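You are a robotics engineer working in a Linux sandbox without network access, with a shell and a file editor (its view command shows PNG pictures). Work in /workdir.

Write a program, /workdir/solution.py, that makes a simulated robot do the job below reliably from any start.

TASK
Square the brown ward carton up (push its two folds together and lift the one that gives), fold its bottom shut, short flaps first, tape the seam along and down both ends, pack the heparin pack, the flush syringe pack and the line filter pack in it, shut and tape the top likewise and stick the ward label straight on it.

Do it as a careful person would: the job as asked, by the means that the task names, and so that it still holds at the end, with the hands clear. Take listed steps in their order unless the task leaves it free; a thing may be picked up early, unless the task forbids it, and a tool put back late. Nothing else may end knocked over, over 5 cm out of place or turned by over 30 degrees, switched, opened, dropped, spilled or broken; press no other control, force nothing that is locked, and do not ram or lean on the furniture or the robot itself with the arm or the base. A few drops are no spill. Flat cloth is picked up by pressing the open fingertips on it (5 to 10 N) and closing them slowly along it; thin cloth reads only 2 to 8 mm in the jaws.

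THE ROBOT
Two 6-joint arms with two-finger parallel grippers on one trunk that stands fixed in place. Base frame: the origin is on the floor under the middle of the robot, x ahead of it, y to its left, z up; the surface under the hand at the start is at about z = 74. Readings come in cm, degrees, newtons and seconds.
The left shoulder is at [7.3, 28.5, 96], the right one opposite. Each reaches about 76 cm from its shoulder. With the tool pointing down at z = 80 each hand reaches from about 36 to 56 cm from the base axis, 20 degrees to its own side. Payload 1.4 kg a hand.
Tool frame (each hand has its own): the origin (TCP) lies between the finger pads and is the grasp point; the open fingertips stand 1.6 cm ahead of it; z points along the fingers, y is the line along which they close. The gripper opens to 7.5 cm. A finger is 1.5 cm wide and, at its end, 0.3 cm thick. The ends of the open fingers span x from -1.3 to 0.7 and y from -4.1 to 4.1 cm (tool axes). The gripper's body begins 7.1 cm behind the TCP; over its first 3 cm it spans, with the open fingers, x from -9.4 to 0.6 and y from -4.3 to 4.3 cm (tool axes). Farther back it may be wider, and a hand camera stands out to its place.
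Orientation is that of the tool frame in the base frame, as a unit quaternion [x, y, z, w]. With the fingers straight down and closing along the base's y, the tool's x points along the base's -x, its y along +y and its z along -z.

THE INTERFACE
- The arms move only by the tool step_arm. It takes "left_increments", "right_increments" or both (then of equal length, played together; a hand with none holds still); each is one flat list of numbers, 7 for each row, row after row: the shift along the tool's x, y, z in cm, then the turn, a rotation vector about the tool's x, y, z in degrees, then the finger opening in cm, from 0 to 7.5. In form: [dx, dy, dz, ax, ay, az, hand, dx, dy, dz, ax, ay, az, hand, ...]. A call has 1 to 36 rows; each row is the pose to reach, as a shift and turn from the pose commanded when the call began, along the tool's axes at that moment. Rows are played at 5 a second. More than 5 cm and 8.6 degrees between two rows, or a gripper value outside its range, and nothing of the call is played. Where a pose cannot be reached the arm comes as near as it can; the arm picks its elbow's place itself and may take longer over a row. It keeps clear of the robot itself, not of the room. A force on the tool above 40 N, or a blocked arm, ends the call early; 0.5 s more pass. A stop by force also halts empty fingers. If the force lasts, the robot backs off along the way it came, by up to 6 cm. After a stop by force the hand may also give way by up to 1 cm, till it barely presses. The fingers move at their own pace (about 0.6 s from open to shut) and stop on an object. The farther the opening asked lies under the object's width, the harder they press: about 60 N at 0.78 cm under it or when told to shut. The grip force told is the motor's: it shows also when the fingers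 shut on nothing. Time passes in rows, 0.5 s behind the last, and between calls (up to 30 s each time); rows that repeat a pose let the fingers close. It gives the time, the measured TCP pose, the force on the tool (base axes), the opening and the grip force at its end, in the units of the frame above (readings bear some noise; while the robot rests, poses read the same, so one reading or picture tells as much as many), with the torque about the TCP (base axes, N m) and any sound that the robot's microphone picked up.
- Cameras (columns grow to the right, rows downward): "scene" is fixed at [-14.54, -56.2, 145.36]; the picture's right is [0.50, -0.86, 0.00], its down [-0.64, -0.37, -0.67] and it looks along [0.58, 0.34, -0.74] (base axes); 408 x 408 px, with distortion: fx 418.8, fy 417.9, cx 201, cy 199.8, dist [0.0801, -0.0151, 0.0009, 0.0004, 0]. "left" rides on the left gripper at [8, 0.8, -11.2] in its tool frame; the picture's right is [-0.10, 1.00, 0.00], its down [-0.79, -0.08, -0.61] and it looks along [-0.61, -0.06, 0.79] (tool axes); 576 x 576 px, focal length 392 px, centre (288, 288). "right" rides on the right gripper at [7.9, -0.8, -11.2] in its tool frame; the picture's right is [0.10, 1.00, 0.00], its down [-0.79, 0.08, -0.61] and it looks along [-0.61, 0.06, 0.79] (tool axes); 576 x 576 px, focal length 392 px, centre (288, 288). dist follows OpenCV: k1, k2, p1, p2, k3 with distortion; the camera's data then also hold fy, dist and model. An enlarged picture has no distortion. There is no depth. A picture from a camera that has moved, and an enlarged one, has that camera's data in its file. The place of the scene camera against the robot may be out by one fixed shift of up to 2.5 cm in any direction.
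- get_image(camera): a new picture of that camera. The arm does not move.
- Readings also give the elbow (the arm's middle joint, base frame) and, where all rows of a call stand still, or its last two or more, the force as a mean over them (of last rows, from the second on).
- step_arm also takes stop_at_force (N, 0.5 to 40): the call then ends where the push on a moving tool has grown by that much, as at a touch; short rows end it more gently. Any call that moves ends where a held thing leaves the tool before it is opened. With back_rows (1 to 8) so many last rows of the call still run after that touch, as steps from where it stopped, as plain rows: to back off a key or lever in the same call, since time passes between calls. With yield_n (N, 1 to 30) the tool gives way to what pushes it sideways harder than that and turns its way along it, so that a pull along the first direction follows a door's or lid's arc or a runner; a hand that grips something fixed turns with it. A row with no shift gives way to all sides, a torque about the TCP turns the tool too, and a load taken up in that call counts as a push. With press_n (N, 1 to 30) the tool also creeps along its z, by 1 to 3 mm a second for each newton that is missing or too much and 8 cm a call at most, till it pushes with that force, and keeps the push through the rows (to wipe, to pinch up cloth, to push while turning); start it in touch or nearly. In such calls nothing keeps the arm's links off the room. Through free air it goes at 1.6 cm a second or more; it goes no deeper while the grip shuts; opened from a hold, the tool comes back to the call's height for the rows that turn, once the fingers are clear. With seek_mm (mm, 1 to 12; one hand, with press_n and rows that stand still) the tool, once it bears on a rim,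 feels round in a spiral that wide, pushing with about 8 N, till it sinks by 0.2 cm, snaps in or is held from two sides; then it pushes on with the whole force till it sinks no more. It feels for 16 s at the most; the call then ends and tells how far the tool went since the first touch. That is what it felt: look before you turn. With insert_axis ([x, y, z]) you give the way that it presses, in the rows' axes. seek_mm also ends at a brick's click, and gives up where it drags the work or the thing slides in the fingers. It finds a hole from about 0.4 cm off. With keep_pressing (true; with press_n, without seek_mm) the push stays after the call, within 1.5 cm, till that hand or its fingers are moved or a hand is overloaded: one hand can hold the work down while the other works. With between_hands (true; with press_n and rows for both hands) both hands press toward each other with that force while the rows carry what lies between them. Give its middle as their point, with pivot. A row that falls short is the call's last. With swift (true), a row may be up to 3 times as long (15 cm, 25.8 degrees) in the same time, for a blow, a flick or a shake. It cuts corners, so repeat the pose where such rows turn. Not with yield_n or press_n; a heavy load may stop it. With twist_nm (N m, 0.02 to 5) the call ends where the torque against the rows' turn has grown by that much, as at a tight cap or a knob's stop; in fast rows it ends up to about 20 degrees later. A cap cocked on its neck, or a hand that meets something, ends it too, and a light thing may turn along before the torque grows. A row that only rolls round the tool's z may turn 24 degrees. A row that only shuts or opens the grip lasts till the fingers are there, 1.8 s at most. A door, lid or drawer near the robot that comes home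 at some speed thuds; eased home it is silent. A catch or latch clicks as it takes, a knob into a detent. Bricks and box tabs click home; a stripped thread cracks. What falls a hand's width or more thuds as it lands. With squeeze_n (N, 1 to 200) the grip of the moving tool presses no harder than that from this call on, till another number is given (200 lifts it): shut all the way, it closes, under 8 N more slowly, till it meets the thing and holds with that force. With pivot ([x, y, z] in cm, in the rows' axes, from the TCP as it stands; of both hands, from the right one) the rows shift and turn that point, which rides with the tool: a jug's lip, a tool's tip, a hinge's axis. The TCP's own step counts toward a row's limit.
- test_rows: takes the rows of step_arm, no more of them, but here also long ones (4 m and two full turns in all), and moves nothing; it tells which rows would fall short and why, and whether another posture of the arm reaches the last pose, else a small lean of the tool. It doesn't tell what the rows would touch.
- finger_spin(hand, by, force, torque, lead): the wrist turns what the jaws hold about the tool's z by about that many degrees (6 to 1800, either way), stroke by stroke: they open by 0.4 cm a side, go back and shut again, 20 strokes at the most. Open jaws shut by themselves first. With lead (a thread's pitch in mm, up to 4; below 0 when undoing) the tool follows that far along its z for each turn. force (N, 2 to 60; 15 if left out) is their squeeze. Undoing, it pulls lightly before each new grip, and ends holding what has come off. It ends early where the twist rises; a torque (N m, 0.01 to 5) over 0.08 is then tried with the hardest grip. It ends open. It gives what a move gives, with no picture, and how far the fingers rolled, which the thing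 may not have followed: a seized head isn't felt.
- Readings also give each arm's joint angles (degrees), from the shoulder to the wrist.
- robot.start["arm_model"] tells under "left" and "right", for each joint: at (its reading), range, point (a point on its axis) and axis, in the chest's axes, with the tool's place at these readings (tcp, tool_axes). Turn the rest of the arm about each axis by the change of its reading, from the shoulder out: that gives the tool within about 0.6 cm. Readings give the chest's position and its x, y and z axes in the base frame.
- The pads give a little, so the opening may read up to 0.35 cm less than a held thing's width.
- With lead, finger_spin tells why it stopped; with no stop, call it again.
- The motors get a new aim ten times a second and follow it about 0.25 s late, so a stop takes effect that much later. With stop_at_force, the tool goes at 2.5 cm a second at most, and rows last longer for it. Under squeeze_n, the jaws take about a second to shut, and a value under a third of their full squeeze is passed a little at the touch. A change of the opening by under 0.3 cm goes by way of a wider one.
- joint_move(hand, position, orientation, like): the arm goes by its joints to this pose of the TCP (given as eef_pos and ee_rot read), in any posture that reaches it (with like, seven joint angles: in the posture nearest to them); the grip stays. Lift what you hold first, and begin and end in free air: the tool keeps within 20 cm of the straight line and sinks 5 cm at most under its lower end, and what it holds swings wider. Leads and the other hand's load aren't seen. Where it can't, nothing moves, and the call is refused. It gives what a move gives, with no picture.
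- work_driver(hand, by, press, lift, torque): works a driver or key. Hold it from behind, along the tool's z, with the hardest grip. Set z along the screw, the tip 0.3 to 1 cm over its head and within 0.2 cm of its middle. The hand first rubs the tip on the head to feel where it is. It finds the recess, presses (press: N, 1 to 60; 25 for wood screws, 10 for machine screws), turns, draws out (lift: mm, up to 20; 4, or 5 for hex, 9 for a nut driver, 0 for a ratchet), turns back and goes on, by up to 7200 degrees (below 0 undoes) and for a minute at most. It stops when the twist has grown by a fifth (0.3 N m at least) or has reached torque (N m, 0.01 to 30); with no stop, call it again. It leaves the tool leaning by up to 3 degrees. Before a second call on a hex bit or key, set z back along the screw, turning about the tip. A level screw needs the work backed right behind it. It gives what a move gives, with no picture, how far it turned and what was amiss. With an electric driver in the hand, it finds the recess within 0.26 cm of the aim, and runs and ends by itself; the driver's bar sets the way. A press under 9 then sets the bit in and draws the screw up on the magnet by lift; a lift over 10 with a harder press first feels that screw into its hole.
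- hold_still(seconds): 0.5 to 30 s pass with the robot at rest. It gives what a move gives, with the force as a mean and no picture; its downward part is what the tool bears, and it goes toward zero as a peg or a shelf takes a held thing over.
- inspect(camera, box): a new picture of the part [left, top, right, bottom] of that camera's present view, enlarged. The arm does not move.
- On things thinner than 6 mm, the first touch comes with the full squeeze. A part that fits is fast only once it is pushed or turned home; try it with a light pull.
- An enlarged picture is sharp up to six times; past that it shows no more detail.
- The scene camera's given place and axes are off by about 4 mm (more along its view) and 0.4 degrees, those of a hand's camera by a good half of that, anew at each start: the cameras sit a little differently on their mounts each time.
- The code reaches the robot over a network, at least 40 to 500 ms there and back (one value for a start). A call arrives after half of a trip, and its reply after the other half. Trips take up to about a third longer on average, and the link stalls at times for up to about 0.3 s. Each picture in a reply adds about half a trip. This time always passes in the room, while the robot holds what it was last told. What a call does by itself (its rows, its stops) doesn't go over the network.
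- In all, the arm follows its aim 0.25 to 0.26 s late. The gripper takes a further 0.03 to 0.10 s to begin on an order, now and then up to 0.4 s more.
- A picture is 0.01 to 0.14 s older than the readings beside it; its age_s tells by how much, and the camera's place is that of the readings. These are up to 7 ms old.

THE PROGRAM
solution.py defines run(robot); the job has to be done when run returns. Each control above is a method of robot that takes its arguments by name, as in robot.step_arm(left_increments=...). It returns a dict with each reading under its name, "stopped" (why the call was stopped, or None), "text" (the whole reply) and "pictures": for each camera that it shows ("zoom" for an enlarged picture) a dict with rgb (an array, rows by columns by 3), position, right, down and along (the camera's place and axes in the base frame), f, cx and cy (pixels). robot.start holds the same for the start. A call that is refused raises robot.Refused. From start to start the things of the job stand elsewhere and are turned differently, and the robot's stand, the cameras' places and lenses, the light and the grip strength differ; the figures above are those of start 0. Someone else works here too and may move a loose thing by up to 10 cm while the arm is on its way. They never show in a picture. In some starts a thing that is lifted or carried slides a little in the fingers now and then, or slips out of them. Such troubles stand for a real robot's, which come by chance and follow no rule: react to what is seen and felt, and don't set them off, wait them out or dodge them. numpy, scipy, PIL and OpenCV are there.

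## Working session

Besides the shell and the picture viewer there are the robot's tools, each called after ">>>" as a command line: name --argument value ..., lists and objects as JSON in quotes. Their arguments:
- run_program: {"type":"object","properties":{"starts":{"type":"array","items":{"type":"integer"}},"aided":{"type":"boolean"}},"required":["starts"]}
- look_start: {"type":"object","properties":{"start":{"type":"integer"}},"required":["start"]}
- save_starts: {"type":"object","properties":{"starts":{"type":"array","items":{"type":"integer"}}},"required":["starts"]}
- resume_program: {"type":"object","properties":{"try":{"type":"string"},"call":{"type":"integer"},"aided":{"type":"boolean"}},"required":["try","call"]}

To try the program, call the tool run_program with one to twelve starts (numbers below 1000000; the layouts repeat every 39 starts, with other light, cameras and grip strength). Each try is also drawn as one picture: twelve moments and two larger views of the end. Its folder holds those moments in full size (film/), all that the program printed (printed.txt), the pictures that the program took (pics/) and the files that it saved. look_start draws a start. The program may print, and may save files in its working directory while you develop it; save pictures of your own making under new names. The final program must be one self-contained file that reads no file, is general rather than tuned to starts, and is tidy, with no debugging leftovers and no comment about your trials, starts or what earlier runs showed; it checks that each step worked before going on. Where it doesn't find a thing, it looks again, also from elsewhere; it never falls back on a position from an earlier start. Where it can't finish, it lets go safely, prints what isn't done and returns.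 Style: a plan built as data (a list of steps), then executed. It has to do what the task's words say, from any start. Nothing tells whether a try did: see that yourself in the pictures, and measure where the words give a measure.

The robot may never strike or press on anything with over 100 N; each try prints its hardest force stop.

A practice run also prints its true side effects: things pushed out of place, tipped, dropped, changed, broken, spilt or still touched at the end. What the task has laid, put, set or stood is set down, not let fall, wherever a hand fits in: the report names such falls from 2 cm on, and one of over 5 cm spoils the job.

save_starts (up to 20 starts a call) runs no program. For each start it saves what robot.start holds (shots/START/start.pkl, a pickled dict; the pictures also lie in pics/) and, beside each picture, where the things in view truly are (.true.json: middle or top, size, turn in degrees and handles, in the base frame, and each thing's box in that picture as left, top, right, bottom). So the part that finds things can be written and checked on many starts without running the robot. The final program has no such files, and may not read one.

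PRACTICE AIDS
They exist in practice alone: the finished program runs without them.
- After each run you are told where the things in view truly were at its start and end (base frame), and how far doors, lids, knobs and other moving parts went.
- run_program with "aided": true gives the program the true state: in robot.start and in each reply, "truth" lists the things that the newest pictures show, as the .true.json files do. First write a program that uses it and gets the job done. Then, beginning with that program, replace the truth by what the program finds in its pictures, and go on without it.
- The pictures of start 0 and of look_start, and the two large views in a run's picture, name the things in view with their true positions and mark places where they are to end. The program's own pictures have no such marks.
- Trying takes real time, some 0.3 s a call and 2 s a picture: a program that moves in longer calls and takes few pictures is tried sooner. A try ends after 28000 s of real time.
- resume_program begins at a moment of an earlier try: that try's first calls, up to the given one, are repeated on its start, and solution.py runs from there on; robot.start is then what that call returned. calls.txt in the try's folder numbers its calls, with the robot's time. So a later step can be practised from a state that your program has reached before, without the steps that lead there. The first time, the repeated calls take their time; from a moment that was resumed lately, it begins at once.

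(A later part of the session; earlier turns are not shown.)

>>> resume_program --try "074_start22" --call 276 --aided true

```text
start 22: the program ran to its end; ended at 884 s after 135 calls; force stops 0; side effects: none; picture: runs/086_start22/film.png
truly, at the start (base frame, cm): brown ward carton middle [51.3, -27.7, 74.2], turned -133.0 degrees; heparin pack middle [60.4, -4.8, 76.1], turned -135.0 degrees; brown ward carton inside top [47.9, -24.5, 81.8], turned -133.0 degrees; flush syringe pack middle [67.6, -9.9, 75.8], turned -116.0 degrees; line filter pack middle [73.7, -28.7, 76.0], turned 63.0 degrees; ward label middle [79.2, -13.8, 81.5], turned -128.0 degrees; brown ward carton back bottom flap middle [34.4, -32.4, 75.1], turned to 0.0 degrees (shut 90.0, open 0.0); brown ward carton back wall middle [41.1, -38.7, 75.1], turned to 178.0 degrees (shut 90.0, open 0.0); brown ward carton front bottom flap middle [44.6, -21.5, 74.2], turned to 0.0 degrees (shut 90.0, open 0.0); brown ward carton left bottom flap middle [47.3, -19.2, 74.8], turned to 0.0 degrees (shut 90.0, open 0.0); red tape gun middle [26.2, -54.9, 76.9], turned -41.0 degrees; brown ward carton back top flap middle [47.7, -44.9, 75.1], turned to 0.0 degrees (shut 90.0, open 0.0); brown ward carton left wall middle [53.7, -25.2, 74.8], turned to 2.0 degrees (shut 90.0, open 0.0); brown ward carton front top flap middle [58.0, -34.0, 74.2], turned to 0.0 degrees (shut 90.0, open 0.0); brown ward carton left top flap middle [60.1, -31.1, 74.8], turned to 0.0 degrees (shut 90.0, open 0.0)
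truly, at the end (base frame, cm): brown ward carton middle [46.7, -26.9, 79.5], turned -86.0 degrees; heparin pack middle [42.6, -21.7, 76.8], turned -94.0 degrees; brown ward carton inside top [39.1, -27.4, 74.8], turned -86.0 degrees; flush syringe pack middle [36.3, -30.0, 76.5], turned 95.0 degrees; line filter pack middle [42.9, -30.5, 78.7], turned -77.0 degrees; ward label middle [79.2, -13.8, 81.5], turned -128.0 degrees; brown ward carton front top flap middle [46.7, -26.9, 88.6], turned to 0.9 degrees (shut 90.0, open 0.0); brown ward carton back top flap middle [31.5, -28.6, 88.6], turned to 0.7 degrees (shut 90.0, open 0.0); brown ward carton right top flap middle [39.9, -38.8, 88.2], turned to 0.9 degrees (shut 90.0, open 0.0); brown ward carton left top flap middle [38.3, -16.5, 88.2], turned to -0.8 degrees (shut 90.0, open 0.0); brown ward carton back wall middle [31.5, -28.6, 79.5], turned to 92.6 degrees (shut 90.0, open 0.0); brown ward carton right wall middle [39.9, -38.9, 79.5], turned to 87.4 degrees (shut 90.0, open 0.0); brown ward carton left wall middle [38.3, -16.6, 79.5], turned to 87.4 degrees (shut 90.0, open 0.0); brown ward carton front bottom flap middle [42.9, -27.2, 74.2], turned to 90.1 degrees (shut 90.0, open 0.0); brown ward carton right bottom flap middle [39.4, -35.1, 74.5], turned to 89.8 degrees (shut 90.0, open 0.0); brown ward carton back bottom flap middle [35.3, -28.3, 74.2], turned to 90.0 degrees (shut 90.0, open 0.0)
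truly, parts that move: brown ward carton back bottom flap turns from 90 (shut) to 0 (open) degrees: 0 at the start, 0 to 90.1 on the way, 90 at the end; brown ward carton back wall turns from 90 (shut) to 0 (open) degrees: 178 at the start, 92.6 to 178 on the way, 92.6 at the end; brown ward carton front bottom flap turns from 90 (shut) to 0 (open) degrees: 0 at the start, 0 to 90.2 on the way, 90.1 at the end; brown ward carton left bottom flap turns from 90 (shut) to 0 (open) degrees: 0 at the start, 0 to 89.9 on the way, 89.8 at the end; brown ward carton back top flap turns from 90 (shut) to 0 (open) degrees: 0 at the start, 0 to 0.9 on the way, 0.7 at the end; brown ward carton left wall turns from 90 (shut) to 0 (open) degrees: 2 at the start, 2 to 87.4 on the way, 87.4 at the end; brown ward carton front top flap turns from 90 (shut) to 0 (open) degrees: 0 at the start, 0 to 1 on the way, 0.9 at the end; brown ward carton left top flap turns from 90 (shut) to 0 (open) degrees: 0 at the start, -0.8 to 0 on the way, -0.8 at the end
.2, -0.4, -0.1]), 'bbf=90 fbf=90 lbf=90 lw=87 rw=87')
  [0.07 0.11 0.04]  [0.06 0.26 0.02]  [0.12 0.2  0.17]  [0.11 0.27 0.18]  [0.08 0.22 0.17]  [0.1  0.29 0.18]  [0.17 0.22 0.14]  [0.18 0.31 0.11]  [0.05 0.28 0.14]  [-0.    0.33  0.07]  [-0.02  0.36  0.06]  [0.04 0.32 0.1 ]  [0.1  0.37 0.13]#326 lowered 5.59 7.9 l[39.0, -16.4, 79.5] r[40.5, -38.8, 79.5] b[32.1, -28.4, 79.5] [47.4, -26.7, 79.5] -86.0 90 bbf=90 btf=1 fbf=90 lbf=90 ltf=-1 lw=87 rbf=93 rw=87
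   opened 6.39
   packed [(array([ 9.5, -3.7, -6.5]), np.float64(2.0)), (array([ 4.7, -1. , -6.5]), np.float64(0.8))] {'heparin pack': (array([ 5.1, -3.8, -8. ]), 1, 0)}
== 11 pack #329 132s 
   grip flush syringe pack [ 68.07 -10.16  64.05] -1 34 18 1.5
   take flush syringe pack 0.45
   carton [ 39.3 -28.   94.4   3.4  -1.8   4.8   2.1   3.4] 129 0.84 ('miss', array([-0.1, -0.6, -1.3]), 'bbf=90 fbf=90 lw=87 rbf=93 rw=87')
  [ 0.01  0.   -0.09]  [-0.02  0.02  0.03]  [0.03 0.03 0.14]  [0.06 0.12 0.1 ]  [0.06 0.07 0.14]  [0.04 0.07 0.12]  [0.07 0.09 0.17]  [0.13 0.07 0.17]  [0.17 0.13 0.14]  [0.13 0.13 0.19]  [0.21 0.12 0.14]  [0.23 0.08 0.11]  [ 0.25 -0.11  0.51]#365 lowered 4.59 7.7 l[38.3, -16.3, 79.5] r[40.5, -38.5, 79.5] b[31.8, -28.5, 79.5] [47.0, -26.3, 79.5] -84.0 90 bbf=90 btf=1 fbf=90 ftf=1 lbf=90 lw=87 rbf=90 rtf=1 rw=87
   opened 5.8
   packed [(array([-9. ,  2.5, -7.1]), np.float64(4.0)), (array([-2.8,  0.2, -7.1]), np.float64(0.9))] {'flush syringe pack': (array([-1.6,  2.5, -8.3]), -1, 0)}
== 12 pack #368 92s 
   slide line filter pack right [ 73.1  -29.14] [ 70.1  -29.14] 0 room 2.1
   touch 0.2 -0.15   touch 0.6 -0.1   grip line filter pack [ 70.64 -29.25  62.84] -1 34 18 0.7
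   take line filter pack 0.6
   carton [ 38.8 -28.3  93.6   3.7  -2.2   6.5   2.   -0.2] 160 0.76 ('miss', array([-0.1, -0.6,  0.2]), 'bbf=90 fbf=90 lw=87 rbf=90 rw=87')
  [ 0.03  0.07 -0.03]  [ 0.05  0.38 -0.05]  [0.15 0.42 0.08]  [0.09 0.37 0.11]  [0.14 0.44 0.16]  [0.16 0.5  0.09]  [0.14 0.48 0.07]  [0.16 0.48 0.14]  [0.27 0.37 0.15]  [0.27 0.56 0.02]  [0.15 0.37 0.09]  [0.49 0.37 0.35]  [0.49 0.11 0.5 ]#408 lowered 5.08 7.1 l[38.3, -16.5, 79.5] r[39.6, -38.9, 79.5] b[31.3, -28.5, 79.5] [46.6, -26.9, 79.5] -87.0 90 bbf=90 btf=1 fbf=90 ftf=1 lbf=90 lw=87 rbf=90 rtf=1 rw=87
   opened 6.17
   packed [(array([-22.5,  16.5,  -6.7]), np.float64(40.6)), (array([ 0. , -3.9, -6.7]), np.float64(1.9)), (array([-4. , -5. , -6.7]), np.float64(1.4))] {'line filter pack': (array([-2.5, -3.9, -6.1]), 9, 42)}
== 13 pack #411 96s
```

```bash
cd /workdir; ls runs/086_start22/pics | tail -30; cat tmp/crop.py; cat runs/086_start22/printed.txt | cut -c1-400
```

```text
364_left.json
364_left.png
380_right.json
380_right.png
384_right.json
384_right.png
389_right.json
389_right.png
398_right.json
398_right.png
402_left.json
402_left.png
421_right.json
421_right.png
424_right.json
424_right.png
429_right.json
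429_right.png
436_right.json
436_right.png
440_right.json
440_right.png
448_right.json
448_right.png
450_left.json
450_left.png
465_right.json
465_right.png
469_right.json
469_right.png
import sys
from PIL import Image, ImageDraw
# crop.py cols size file:x0,y0,x1,y1 ...
cols,size=int(sys.argv[1]),int(sys.argv[2]); ims=[]
for a in sys.argv[3:]:
    f,_,b=a.partition(':'); im=Image.open(f).convert('RGB')
    if b: im=im.crop(tuple(map(int,b.split(','))))
    s=size/max(im.size); im=im.resize((int(im.width*s),int(im.height*s)),Image.LANCZOS); ImageDraw.Draw(im).text((3,3),f.split('/')[-1],fill=(255,255,0)); ims.append(im)
M=Image.new('RGB',(size*cols,size*((len(ims)+cols-1)//cols)))
for k,i in enumerate(ims): M.paste(i,((k%cols)*size,(k//cols)*size))
M.save('/workdir/tmp/m.png')
   pack site [ 40.  -28.5  96. ] 1.4
== 10 choose_pack_site #276 0s 
   clamp left [-0.84  0.   -0.54] [ 0.54 -0.   -0.84]
   clamp right [ 0.7  -0.31 -0.64] [-0.19  0.79 -0.59]
#281 carried l[38.9, -16.6, 79.5] r[40.6, -38.9, 79.5] b[32.1, -28.6, 79.5] [47.4, -26.8, 79.5] -86.0 90 bbf=90 fbf=90 lbf=90 ltf=-1 lw=87 rbf=93 rtf=1 rw=87
   carton [ 39.7 -27.9  94.2   2.7  -0.1  -2.    2.2   2.4] 211 0.95 ('miss', array([-0.1, -0.1, -0.2]), 'bbf=90 fbf=90 lbf=90 lw=87 rbf=93 rw=87')
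   slide heparin pack right [60.53 -5.35] [57.53 -5.35] 0 room 2.1
   touch 0.2 0.0   touch 0.6 0.07   grip heparin pack [57.76 -5.16 45.76] -1 12 18 1.4
   take heparin pack 0.6
   carton [ 39.5 -28.1  94.2   4.4  -1.   -0.3   2.2   4.3] 124 0.69 ('miss', array([-0.2, -0.4, -0.1]), 'bbf=90 fbf=90 lbf=90 lw=87 rw=87')
  [0.07 0.11 0.04]  [0.06 0.26 0.02]  [0.12 0.2  0.17]  [0.11 0.27 0.18]  [0.08 0.22 0.17]  [0.1  0.29 0.18]  [0.17 0.22 0.14]  [0.18 0.31 0.11]  [0.05 0.28 0.14]  [-0.    0.33  0.07]  [-0.02  0.36  0.06]  [0.04 0.32 0.1 ]  [0.1  0.37 0.13]#326 lowered 5.59 7.9 l[39.0, -16.4, 79.5] r[40.5, -38.8, 79.5] b[32.1, -28.4, 79.5] [47.4, -26.7, 79.5] -86.0 90 bbf=90 btf=1 fbf=90 lbf=90 ltf=-1 lw=87 rbf=93
   opened 6.39
   packed [(array([ 9.5, -3.7, -6.5]), np.float64(2.0)), (array([ 4.7, -1. , -6.5]), np.float64(0.8))] {'heparin pack': (array([ 5.1, -3.8, -8. ]), 1, 0)}
== 11 pack #329 132s 
   grip flush syringe pack [ 68.07 -10.16  64.05] -1 34 18 1.5
   take flush syringe pack 0.45
   carton [ 39.3 -28.   94.4   3.4  -1.8   4.8   2.1   3.4] 129 0.84 ('miss', array([-0.1, -0.6, -1.3]), 'bbf=90 fbf=90 lw=87 rbf=93 rw=87')
  [ 0.01  0.   -0.09]  [-0.02  0.02  0.03]  [0.03 0.03 0.14]  [0.06 0.12 0.1 ]  [0.06 0.07 0.14]  [0.04 0.07 0.12]  [0.07 0.09 0.17]  [0.13 0.07 0.17]  [0.17 0.13 0.14]  [0.13 0.13 0.19]  [0.21 0.12 0.14]  [0.23 0.08 0.11]  [ 0.25 -0.11  0.51]#365 lowered 4.59 7.7 l[38.3, -16.3, 79.5] r[40.5, -38.5, 79.5] b[31.8, -28.5, 79.5] [47.0, -26.3, 79.5] -84.0 90 bbf=90 btf=1 fbf=90 ftf=1 lbf=90 lw=87 rbf=
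   opened 5.8
   packed [(array([-9. ,  2.5, -7.1]), np.float64(4.0)), (array([-2.8,  0.2, -7.1]), np.float64(0.9))] {'flush syringe pack': (array([-1.6,  2.5, -8.3]), -1, 0)}
== 12 pack #368 92s 
   slide line filter pack right [ 73.1  -29.14] [ 70.1  -29.14] 0 room 2.1
   touch 0.2 -0.15   touch 0.6 -0.1   grip line filter pack [ 70.64 -29.25  62.84] -1 34 18 0.7
   take line filter pack 0.6
   carton [ 38.8 -28.3  93.6   3.7  -2.2   6.5   2.   -0.2] 160 0.76 ('miss', array([-0.1, -0.6,  0.2]), 'bbf=90 fbf=90 lw=87 rbf=90 rw=87')
  [ 0.03  0.07 -0.03]  [ 0.05  0.38 -0.05]  [0.15 0.42 0.08]  [0.09 0.37 0.11]  [0.14 0.44 0.16]  [0.16 0.5  0.09]  [0.14 0.48 0.07]  [0.16 0.48 0.14]  [0.27 0.37 0.15]  [0.27 0.56 0.02]  [0.15 0.37 0.09]  [0.49 0.37 0.35]  [0.49 0.11 0.5 ]#408 lowered 5.08 7.1 l[38.3, -16.5, 79.5] r[39.6, -38.9, 79.5] b[31.3, -28.5, 79.5] [46.6, -26.9, 79.5] -87.0 90 bbf=90 btf=1 fbf=90 ftf=1 lbf=90 lw=87 rbf=90 
   opened 6.17
   packed [(array([-22.5,  16.5,  -6.7]), np.float64(40.6)), (array([ 0. , -3.9, -6.7]), np.float64(1.9)), (array([-4. , -5. , -6.7]), np.float64(1.4))] {'line filter pack': (array([-2.5, -3.9, -6.1]), 9, 42)}
== 13 pack #411 96s 
```

```bash
cd /workdir; P=runs/086_start22/pics; ls $P | tail -22 | grep png; python3 tmp/crop.py 3 520 $P/436_right.png $P/440_right.png $P/448_right.png $P/450_left.png $P/465_right.png $P/469_right.png
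```

```text
398_right.png
402_left.png
421_right.png
424_right.png
429_right.png
436_right.png
440_right.png
448_right.png
450_left.png
465_right.png
469_right.png
```

View /workdir/tmp/m.png

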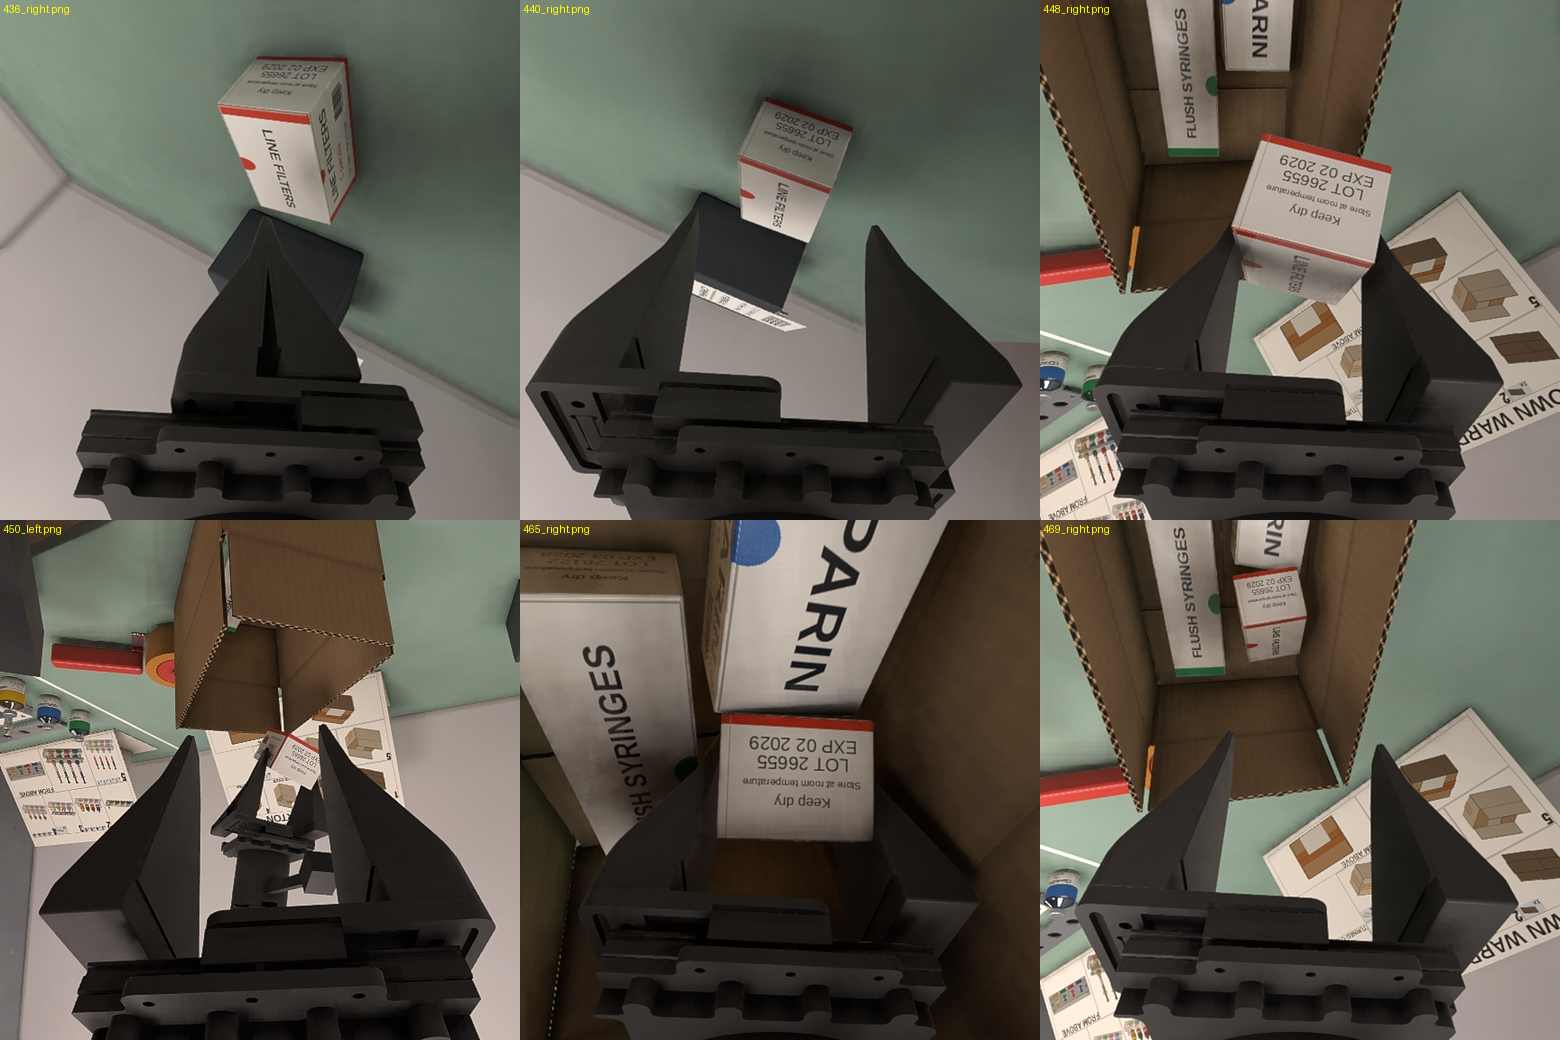

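```bash
cd /workdir; cat src/j_tape.py src/i_fold.py
```

```text
# ---------------------------------------------------------------- the tape gun

GUN, GUN_WEIGHT, HANDLE = 'tape gun', 4.9, 2.2
ROLLER, GUN_MIDDLE = np.array([14.15, -5, 2.9]), np.array([2.5, -0.5, 2.9])
# The gun lies nose away, but is worked with the hand the other way round: so it is first turned on the table.
TURNING_GRIPS = [(abs(lean) * 0.02 + abs(x + 7) * 0.1, Pose([x, -1.75, 2.9], turn(Y * lean) @ axes(-Z, x=-X)))
                 for x in (-6, -7.5, -9) for lean in (-24, -12, 0, 10, 20)]
WORKING_GRIP = Pose([-5, -1.75, 2.9], axes(heading(0, -65), x=X))
# The roller's way in the carton's frame: x, z, the nose's tilt, and the push along x and z.
TAPE_START = [(-14.2, -5.1, 90, 0, 0), (-12.4, -4.8, 90, 3, 1), (-12.4, -4.6, 90, 7, 1), (-12.4, -3.6, 90, 7, 1)]
TAPE_ON = [(-12.4, -2, 90, 6, 1), (-12.4, 0.2, 90, 5, 1), (-12.05, 1.2, 86, 4, -2), (-11.2, 1.6, 82, 2, -5), (-8, 1.6, 70, 2, -7),
           (-4, 1.6, 70, 2, -7), (0.5, 1.6, 70, 2, -7)]
TAPE_OFF = [(3.5, 1.6, 65, 2, -7), (7, 1.6, 55, 2, -7), (10.5, 1.6, 45, 2, -7), (13.4, 1, 37, 2, 0), (13, -1, 33, 0.5, -1.5),
            (12.3, -1.3, 33, -4.5, -1.5), (12.3, -3, 33, -6, -2), (12.3, -4.6, 33, -6, -2), (12.3, -4.7, 33, -7, -2)]
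TAPE_CUT = [(13.2, -4.8, 45, 0, 0), (13.5, -4.8, 60, 0, 0), (15.3, -4.8, 75, 0, 0), (18, -5.5, 82, 0, 0), (20.5, -6, 85, 0, 0), (23, -6.5, 85, 0, 0)]


class Taper(Folder):
    def grip_keys(self, frame, grip):
        return [frame @ grip + Z * 0.4, frame @ grip @ Pose(Z * -7)]

    def hover(self, name, grip, opening):
        """Brings the right hand before a grip and looks at the thing from there. False, if it has been moved."""
        self.arrive('right', self.grip_keys(foot(self.places[name]), grip)[1], opening)
        return self.locate(name, 'right', self.look('right')) < 2.5

    def take(self, name, grip, opening, width, lift, squeeze=200):
        """Shuts the right hand on a thing and lifts it a little. False, if it holds nothing of that width."""
        goal = foot(self.places[name]) @ grip
        if max(np.divide(self.command['right'].gap(goal @ Pose(Z * -7)), (3, 20))) > 1:
            self.arrive('right', goal @ Pose(Z * -7), opening)
        self.move('right', goal @ Pose(Z * -3.5), opening=opening, speed=2)
        self.settle('right', tries=1)
        self.move('right', goal, speed=1.2)
        more = self.grip('right', 0, squeeze) - width
        print('   take', name, round(more, 2))  #dev
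        if not -0.7 < more < 0.4 + 3 * abs(grip.R[2, 1]):
            self.grip('right', opening)
            self.move('right', goal @ Pose(Z * -7), speed=2)
            return False
        self.lying, self.hold, self.load['right'] = self.places[name], grip, carried(grip.inverse(), BALLS[name])
        self.put(name, None)
        self.move('right', goal + Z * lift, speed=1.2)
        return self.holds(name, width)

    def holds(self, name, width):
        """Whether the thing is still in the right hand; if not, it is looked for below."""
        if self.width('right') > width - 0.8:
            return True
        frame, self.load['right'] = self.command['right'] @ self.hold.inverse(), EMPTY
        self.put(name, (*frame.p[:2], self.lying[2]))
        self.locate(name, 'right')
        return False

    def lay(self, name, place, opening):
        goal = foot(place) @ self.hold
        if max(self.command['right'].gap(goal)) > 2:
            self.travel('right', goal + Z * 5)
        self.move('right', goal + Z, goal, speed=0.8)
        self.grip('right', opening)
        self.load['right'] = EMPTY
        self.put(name, place)
        self.move('right', goal @ Pose(Z * -7), speed=2)

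    def turning_grip(self, *frames):
        _, grip, room, _ = self.best('right', TURNING_GRIPS, lambda grip: [pose for frame in frames for pose in self.grip_keys(frame, grip)],
                                     opening=5, skip=(GUN, 'table', 'arm'))
        return grip, room

    def turning_way(self, place):
        """The grip and the frames by which the gun is best swung round to this place, and the room that they leave."""
        fixed, start, best = Obstacles(self.things, (GUN,)), foot(self.places[GUN]), (-99, None, None)
        for detour in sorted(product(range(-6, 7, 3), range(-6, 10, 3), [0]), key=np.linalg.norm):
            frames = [start.toward(foot(place), share) + np.multiply(detour, sin(180 * share) ** 0.5) for share in np.arange(0, 1, 0.125)] + [foot(place)]
            room = min(fixed.nearest(carried(frame, BALLS[GUN]))[0] for frame in frames) + 1
            if room > best[0] and best[0] < 1.5:
                grip, hand_room = self.turning_grip(*frames[::2])
                best = max(best, (min(room, hand_room), grip, frames), key=lambda way: way[0])
        return best

    def turn_gun(self, place):
        for _ in range(4):
            room, grip, frames = self.turning_way(place)
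            if room < -0.5:
                raise Trouble('there is no room to turn the tape gun')
            if self.hover(GUN, grip, 5) and self.take(GUN, grip, 5, HANDLE, 0.7):
                self.move('right', *[frame @ grip + Z * 0.7 for frame in frames[1:]], speed=1.5, spin=4)
                self.lay(GUN, place, 5)
                if self.locate(GUN, 'right', self.look('right')) < 2:
                    return
        raise Trouble('the tape gun could not be turned')

    def stage_gun(self):
        """Lays the gun where the working grip can be taken, out of the carton's way."""
        self.gun_home = self.places[GUN]
        self.shift_until(GUN, lambda frame, slack: self.turning_grip(frame)[1] > 0.4 + 0.8 * slack, force=9)
        self.gun_start = self.places[GUN]
        fixed, gauge = Obstacles(self.things, (GUN,)), self.gauge('right', 4.5, (GUN, 'table', 'arm'))
        zone, places = self.claim(), []
        for shift in product(range(-10, 17, 2), range(-10, 17, 2), range(-10, 121, 10)):
            frame = foot(self.gun_start + shift)
            room = gauge(self.grip_keys(frame, WORKING_GRIP), 0.5)[0]
            if room > 0.5:
                balls = carried(frame, BALLS[GUN])
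                room = min(room, fixed.nearest(balls)[0], between(balls, zone) + 1, self.desk.margin(frame.at(HUB)) - 4,
                           Obstacles(TRUNK).nearest(balls + [0, 0, 4, 0])[0], 2)
                places += [(np.hypot(*shift[:2]) * 0.05 + abs(shift[2]) * 0.005 - room, shift)] * int(room > 0.3)
        self.gun_stage = next((self.gun_start + shift for _, shift in sorted(places)[:40]
                               if not any(shift) or self.turning_way(self.gun_start + shift)[0] > 0), None)
        if self.gun_stage is None:
            raise Trouble('there is no place to lay the tape gun ready')
        print('   stage', self.gun_home.round(), self.gun_start.round(), self.gun_stage.round())  #dev
        if any(self.gun_stage != self.gun_start):
            self.turn_gun(self.gun_stage)

    def upright(self, x, z, tilt, y=0):
        """The right hand's pose for the roller at this place in the carton's frame."""
        R = np.column_stack([heading(180, -tilt), heading(180, 90 - tilt), Y])
        return self.carton.frame @ placing(np.array([x, y, z]), R, ROLLER) @ self.hold

    def bearing_on(self, pose, force):
        """The command that carries the gun at this pose and presses its roller on with this force."""
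        roller, middle, lift = self.hold.local(ROLLER), self.hold.local(GUN_MIDDLE), Z * GUN_WEIGHT
        return pushing('right', pose, force + lift, roller, cross(pose.R @ (middle - roller), lift) * 0.01)

    def check_gun(self):
        """The left hand looks how the gun lies in the right one, and where that puts it against the carton. True, if it is fit to work."""
        views = self.watch('left', self.carton.frame.at(0, 0, 7), 42, 35, OPEN)
        tool, height = self.pose('right'), self.carton.height

        def hold(values):
            return Pose(self.hold.p + values[:3], turn(values[3:]) @ self.hold.R)

        def gun(values):
            return [('tape', box) for colour, box in parts_of(GUN, tool @ hold(values).inverse()) if colour != 'red']

        cover, spread = Cover(views, ['tape']), np.array([1.2, 0.4, 1, 1.5, 6, 1.5])
        _, start = climb(lambda values: cover.sums(gun(values))[0] - 5 * ((values / spread) ** 2).sum(), np.zeros(6), spread, 3)
        fit = Fit(views, lambda values: gun(values[:6]) + Carton(values[6:], height).parts(), np.r_[np.zeros(6), self.carton.values],
                  np.r_[spread, 0.5, 0.5, 1.5, 1.5, 5, 5, 5, 5], self.calibration, start=np.r_[start, self.carton.values])
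        count, match = agreement(views, gun(fit.values[:6]), self.screens())
        print('   gun in hand', start, fit.values[:6], fit.doubt[:6], count, round(match, 2), (fit.values[6:] - self.carton.values)[:3], gun_miss(self, tool @ hold(fit.values[:6]).inverse(), fit.values[6:]))  #dev
        if count < 15 or match < 0.5 or abs(fit.values[4]) > 14:
            return False
        self.learn(fit)
        self.hold = (tool @ hold(fit.values[:6]).inverse()).inverse() @ self.pose('right')
        self.stand(Carton(fit.values[6:], height))
        return True

    def fetch_gun(self):
        for _ in range(4):
            self.rest('left')
            self.locate(GUN, 'right')
            if self.gauge('right', 4.5, (GUN, 'table'))(self.grip_keys(foot(self.places[GUN]), WORKING_GRIP))[0] < 0.2:
                self.turn_gun(self.gun_stage)
            if self.take(GUN, WORKING_GRIP, 4.5, HANDLE, 4):
                self.travel('right', self.bearing_on(self.upright(-4, 9.5, 65), ZERO))
                if self.holds(GUN, HANDLE):
                    if self.check_gun():
                        return
                    self.lay(GUN, self.gun_stage, 4.5)
        raise Trouble('the tape gun could not be taken')

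    def shut_flaps(self):
        """The open left hand comes down on both long flaps and follows them till they lie flat. Returns its pose there."""
        frame = self.carton.frame

        def astride(fold):
            pose = frame @ placing(np.array([6.5, 0, 0.4 + FOLD_RADIUS * cos(fold) + 0.3 * sin(fold)]), pointing(180, 45), TIP)
            return pose, min(OPEN, 2 * (FLAP - FOLD_RADIUS * sin(fold) + 0.3 * cos(fold)))

        self.arrive('left', astride(25)[0] + Z * 2, OPEN)
        self.play({'left': [(pushing('left', astride(fold)[0], -Z * 20 * ramp(fold, 35, 70)), astride(fold)[1]) for fold in (25, *range(30, 91, 4), 90)]})
        peek(self, 'shut', frame.local(self.pose('left').at(TIP)))  #dev
        if frame.local(self.pose('left').at(TIP))[2] > 1.8:
            raise Trouble('the long flaps do not shut')
        self.stand(self.carton.folded(**dict.fromkeys(WALLS, 90)))
        return astride(90)[0]

    def roll(self, way, drift):
        """Leads the roller along the way, taking out how it drifts wherever it does not press. Returns the tape's sounds."""
        frame, sounds = self.carton.frame, []
        for x, z, tilt, push_x, push_z in way:
            force = np.array([push_x, 0, push_z])
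            text = self.move('right', self.bearing_on(self.upright(x + drift[0], z + drift[2], tilt, drift[1]), frame.R @ force), speed=0.5, spin=3, rows=3)
            miss = [x, 0, z] - frame.local(self.pose('right').at(self.hold.local(ROLLER)))
            drift += 0.6 * miss * (abs(force) < 3) * (force.any() or x < 0 or Y)
            sounds += re.findall(r'\b(?:rip|snap)\b', text)
            print(f' {x},{z}:', *miss.round(1), *re.findall(r'\b(?:rip|snap)\b', text), end=';')  #dev
            if way is TAPE_CUT and 'snap' in sounds:
                break
        return sounds

    def run_gun(self):
        """Lays one strip from the far wall over the seam to the near wall. True, if it took at the start and ran on unbroken."""
        self.travel('right', self.bearing_on(self.upright(-16, -3, 90), ZERO))
        astride, drift = self.shut_flaps(), np.zeros(3)
        start, sounds = self.roll(TAPE_START, drift), self.roll(TAPE_ON, drift)
        peek(self, 'half')  #dev
        ahead = [self.upright(*step[:3]) for step in TAPE_OFF + TAPE_CUT]
        gun = {'gun %d %d' % (i, k): box for i, pose in enumerate(ahead) for k, (_, box) in enumerate(parts_of(GUN, pose @ self.hold.inverse()))}
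        self.move('left', astride + Z * 1.5, astride + (Z * 2 + self.carton.frame.R[:, 0] * 4), speed=1)
        holder = self.hold_down([(x, -5.7, 0.6) for x in (3, 6, 0, -3)], 45, self.carton.frame.R @ [2, 0, -22], skip=('flap',),
                                other=np.vstack([arm_balls('right', pose, 2) for pose in ahead]), extra=gun)
        sounds += self.roll(TAPE_OFF[:-2], drift)
        self.roll(TAPE_OFF[-2:], drift)
        peek(self, 'down')  #dev
        self.roll(TAPE_CUT, drift)
        self.move('right', self.bearing_on(self.upright(21, -4, 85), ZERO), speed=1)
        self.let_go('left', holder)
        self.move('right', *[self.bearing_on(self.upright(*step), ZERO) for step in ((19, 4, 88, 4), (8, 7, 88, 7))], speed=2)
        self.rest('left')
        self.lay(GUN, self.gun_stage, 4.5)
        return start[-1:] == ['rip'] and 'snap' not in sounds

    def taped(self, views, points):
        """Which of the points on the carton's middle plane show tape: a deeper orange than the card on both sides."""
        frame, marks = self.carton.frame, np.zeros(len(points), bool)
        for view in views:
            pixels = view.project(frame.at(points[:, None] + np.outer((-5.2, -0.6, 0.6, 5.2), Y)))
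            orange = sample(view.orange, pixels)
            marks |= (sample(view.open, pixels).min(axis=1) > 0.9) & (orange[:, 1:3].min(axis=1) - orange[:, ::3].min(axis=1) > 0.25)
        return marks

    def tape_lies(self):
        """Whether the pictures show the flaps shut, and tape all along the seam and well down the near wall."""
        views = self.find_carton(self.carton.folded(inner=50, outer=50), loose=0)
        frame = self.carton.frame
        along = self.taped(views, np.outer(np.arange(-10, 10.1), X) + Z * 0.6)
        views = self.watch('left', frame.at(9, 0, -2), 28, facing=frame.R[:, 0])
        self.stand(Carton(self.fit_carton(views, self.carton, 0).values, self.carton.height))
        down = self.taped(views, X * 11.2 - np.outer(np.arange(0.5, 10, 0.5), Z))
        print('   tape', *(''.join('.#'[int(k)] for k in marks) for marks in (along, down)))  #dev
        return min(self.carton.folds['inner'], self.carton.folds['outer']) > 80 and along.mean() > 0.9 and down[1:6].all()

    def tape(self):
        for last in (False, True):
            self.straighten('site')
            self.fetch_gun()
            unbroken = self.run_gun()
            if self.tape_lies() and (unbroken or last):
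                return
        raise Trouble('the tape does not lie along the seam and down the ends')


# ---------------------------------------------------------------- folding flaps

FOLD_RADIUS, SPRING_BACK, BEND = 5.6, 0.59, 108
CREASE_MOMENT, TWIST_FORCE, BEND_FORCE = 0.02, 8, 6


class Folder(Squarer):
    def twist(self, wall):
        """Pinches a flap and turns it about its hinge while pressing down: a push would only shove the light carton along."""
        (hand, last, grips), carton = PINCHES[wall], self.carton
        first, axis = carton.folds[wall], -carton.hinge(wall).R[:, 1]

        def keys(grip):
            return [carton.flap(wall) @ grip @ Pose(Z * -6)] + [carton.flap(wall, fold) @ grip for fold in np.linspace(first, last, 4)]

        self.rest(OTHER[hand])
        grip = self.choose(hand, grips, keys, opening=0.5, skip=('carton' if hand == 'left' else wall + ' flap',), enough=1.5)
        self.arrive(hand, keys(grip)[0], 4)
        self.move(hand, keys(grip)[1], speed=1.5)
        if 0.1 < self.grip(hand, 0) < 0.6:
            peek(self, 'pinched', wall, grip.p, grip.R[:, 2])  #dev
            path = []
            for fold in np.linspace(first, last, 22):
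                moment = max(0, CREASE_MOMENT * WALLS[wall][2] * ramp(fold - first, 0, 35) - TWIST_FORCE * grip.p[2] * sin(fold) / 100)
                path.append(pushing(hand, carton.flap(wall, fold) @ grip, -Z * TWIST_FORCE, ZERO, axis * moment))
            self.move(hand, *path, *path[-1:] * DWELL)
            x, _, z = carton.hinge(wall).local(self.pose(hand).p)
            peek(self, 'twisted', round(bearing([z, -x])))  #dev
            self.stand(carton.folded(**{wall: SPRING_BACK * min(bearing([z, -x]), last)}))
            self.move(hand, self.carton.flap(wall) @ grip, rows=8)
        self.grip(hand, 2.5)
        self.move(hand, self.command[hand] @ Pose(Z * -6), speed=2)
        self.find_carton(carton)

    def back_up(self, hand, wall):
        """Sets the shut fingertips against a wall, so that the carton cannot slide that way. Returns the way back."""
        hinge = self.carton.hinge(wall)
        choices = [(cost * 0.4 + R[:, 2] @ hinge.R[:, 0] * 2, placing(hinge.at(0.5, 0, -1.8), R, TIP))
                   for cost, R in postures(hand, hinge.p, range(-60, 61, 15), range(25, 96, 10), range(-90, 91, 30))]
        out = hinge.R[:, 0] * 3
        pose = self.choose(hand, choices, lambda pose: [pose + out * 0.4, pose + out], opening=0, enough=1, other=self.balls(OTHER[hand], REST[OTHER[hand]]))
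        print('   backs', hinge.R.T @ pose.R[:, 2], hinge.R.T @ pose.R[:, 0])  #dev
        self.rest(OTHER[hand])
        self.arrive(hand, pose + out, 0)
        self.move(hand, pose, speed=1)
        return pose + out

    def lean_on(self, hand, wall, way, folds, at, dwell=0):
        """Leads a fingertip along the way that a short flap takes through these angles, and presses on the flap as it goes."""
        first = self.carton.folds[wall]
        forces = np.interp(folds, (first, first + 20, max(80, first + 21), max(115, first + 22)), (0, BEND_FORCE, BEND_FORCE, 2.5))
        path = [pushing(hand, pose, self.carton.flap(wall, fold).R[:, 0] * -force, at) for pose, fold, force in zip(way, folds, forces)]
        self.move(hand, *path, *path[-1:] * (2 + dwell))

    def bend(self, wall):
        """The left hand's shut fingertips press the near flap down while the right ones back the carton up."""
        carton, hinge, first = self.carton, self.carton.hinge(wall), self.carton.folds[wall]
        folds = np.linspace(first - 20, BEND, 26)

        def poses(choice, folds):
            return [placing(carton.flap(wall, fold).at(0.4, choice[0], FOLD_RADIUS), choice[1], TIP) for fold in folds]

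        backing = self.back_up('right', 'far')
        choices = [(cost * 0.4 + abs(R[:, 2] @ hinge.R[:, 0] + 0.6) * 2 + abs(along) * 0.4, (along, R)) for along in (0, -2, 2)
                   for cost, R in postures('left', hinge.p, range(-60, 61, 15), range(25, 96, 10), range(-90, 91, 30))]
        choice = self.choose('left', choices, lambda choice: poses(choice, folds[::5]), opening=0, skip=(wall + ' flap',), enough=1.5)
        self.arrive('left', *poses(choice, [first - 32]), 0)
        self.lean_on('left', wall, poses(choice, folds), folds, TIP, DWELL)
        peek(self, 'bent', wall, choice[0], hinge.local(self.pose('left').at(TIP)))  #dev
        self.stand(carton.folded(**{wall: SPRING_BACK * BEND}))
        self.move('left', *poses(choice, np.linspace(BEND, 50, 8)), *[pose + Z * 3 for pose in poses(choice, [50])])
        self.move('right', backing)
        self.find_carton(*[carton.folded(**{wall: fold}) for fold in np.arange(first, 50, 12)])

    def crease(self, wall, last):
        """The open right hand comes down astride a short wall, one finger on the flap, and squeezes the flap toward the wall."""
        carton, hinge, first, s = self.carton, self.carton.hinge(wall), self.carton.folds[wall], 1 if wall == 'far' else -1
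        folds, inner = np.linspace(min(first, 70) - 20, 122, 26), TIP + Y * s * (OPEN / 2 + 0.15)

        def poses(choice, folds):
            leans = np.interp(folds, (30, 110), choice[1:])
            return [placing(carton.flap(wall, fold).at(0.2, choice[0] * s, np.interp(fold, (90, 122), (5.2, 5.8))),
                            hinge.R @ axes([0, s * sin(lean), -cos(lean)], y=-X * s), inner) for fold, lean in zip(folds, leans)]

        backing = self.back_up('left', 'near') if first < 50 else self.rest('left')
        choices = [(abs(high - low) * 0.01 + abs(along) * 0.2, (along, high, low)) for along in np.arange(-4.5, 0.1, 0.5) for high in (0, 10, 20, 30) for low in (-4, 0, 4, 8, 12)]
        choice = self.choose('right', choices, lambda choice: poses(choice, folds[::5]), opening=OPEN, skip=(wall,), enough=1.2)
        way = poses(choice, folds)
        print('   crease', choice, self.gauge('right', OPEN, (wall,))(way))  #dev
        self.arrive('right', *poses(choice, [folds[0] - 10]), OPEN)
        self.lean_on('right', wall, way, folds, inner)
        depth = -hinge.local(self.pose('right').at(inner))[2]
        peek(self, 'astride', hinge.local(self.pose('right').at(inner)))  #dev
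        gap = CARD + np.clip(depth, 2, 4) * np.tan(np.radians(180 - last))
        way[-1] += hinge.R[:, 0] * (CARD / 2 - gap / 2 - hinge.local(way[-1].p)[0])
        self.move('right', way[-1])
        insist(self.play, {'right': [(way[-1], gap)] * DWELL}, squeeze_n=20)
        done = depth > 2 and self.width('right') < gap + 0.4
        peek(self, 'creased', wall, round(gap, 2), self.width('right'), self.reading.get('right_finger_force'))  #dev
        insist(self.play, {'right': [(way[-1], opening) for opening in np.linspace(gap + 0.5, OPEN, 8)]})
        insist(self.move, 'right', *poses(choice, np.linspace(115, 40, 8)), speed=1.2)
        if backing:
            self.move('left', backing)
        self.stand(carton.folded(**{wall: SPRING_BACK * last if done else 60}))
        self.find_carton(*[carton.folded(**{wall: fold}) for fold in np.arange(min(first, 49), 50, 12) if not done])
        # The long flaps hide a short one that is folded this far, so what the fingers felt counts.
        self.stand(self.carton.folded(**{wall: SPRING_BACK * last if done else min(self.carton.folds[wall], 60)}))

    def work_flap(self, wall, least, action, *arguments):
        """Repeats an action until the flap rests folded by at least this angle."""
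        for _ in range(4):
            if self.carton.folds[wall] < least:
                action(wall, *arguments)
        if self.carton.folds[wall] < least:
            raise Trouble('the %s flap does not fold' % wall)

    def fold_short_flaps(self, crease):
        for wall in ('far', 'near'):
            self.work_flap(wall, 15, self.twist)
        self.work_flap('far', 72, self.crease, crease)
        self.work_flap('near', 52, self.bend)
        self.work_flap('near', 76, self.crease, crease)

    def fold_long_flaps(self):
        for wall in ('outer', 'inner'):
            self.work_flap(wall, 38, self.twist)

    def hold_down(self, spots, pitch, force, **options):
        """The left hand's shut fingertips press on the carton, at one of these spots. Returns their pose."""
        frame = self.carton.frame
        choices = [(cost + 0.15 * k, placing(frame.at(spot), R, TIP)) for k, spot in enumerate(spots)
                   for cost, R in postures('left', frame.p, range(-60, 31, 10), range(20, 71, 10), range(-90, 91, 30), pitch)]
        pose = self.choose('left', choices, lambda pose: [pose + Z * 1.2], opening=0, enough=1.5, **options)
        print('   hold', frame.local(pose.at(TIP)), frame.R.T @ pose.R[:, 2], self.gauge('left', 0, **options)([pose + Z * 1.2]))  #dev
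        self.travel('left', pose + Z * 2.5 - pose.R[:, 2] * 1.5, 0)
        self.settle('left', tries=1)
        self.move('left', pose + Z * 0.5, pushing('left', pose, force), speed=0.8)
        return pose

    def let_go(self, hand, pose):
        self.move(hand, pose + Z, pose + Z * 2.5 - pose.R[:, 2] * 3, speed=1.2)
```

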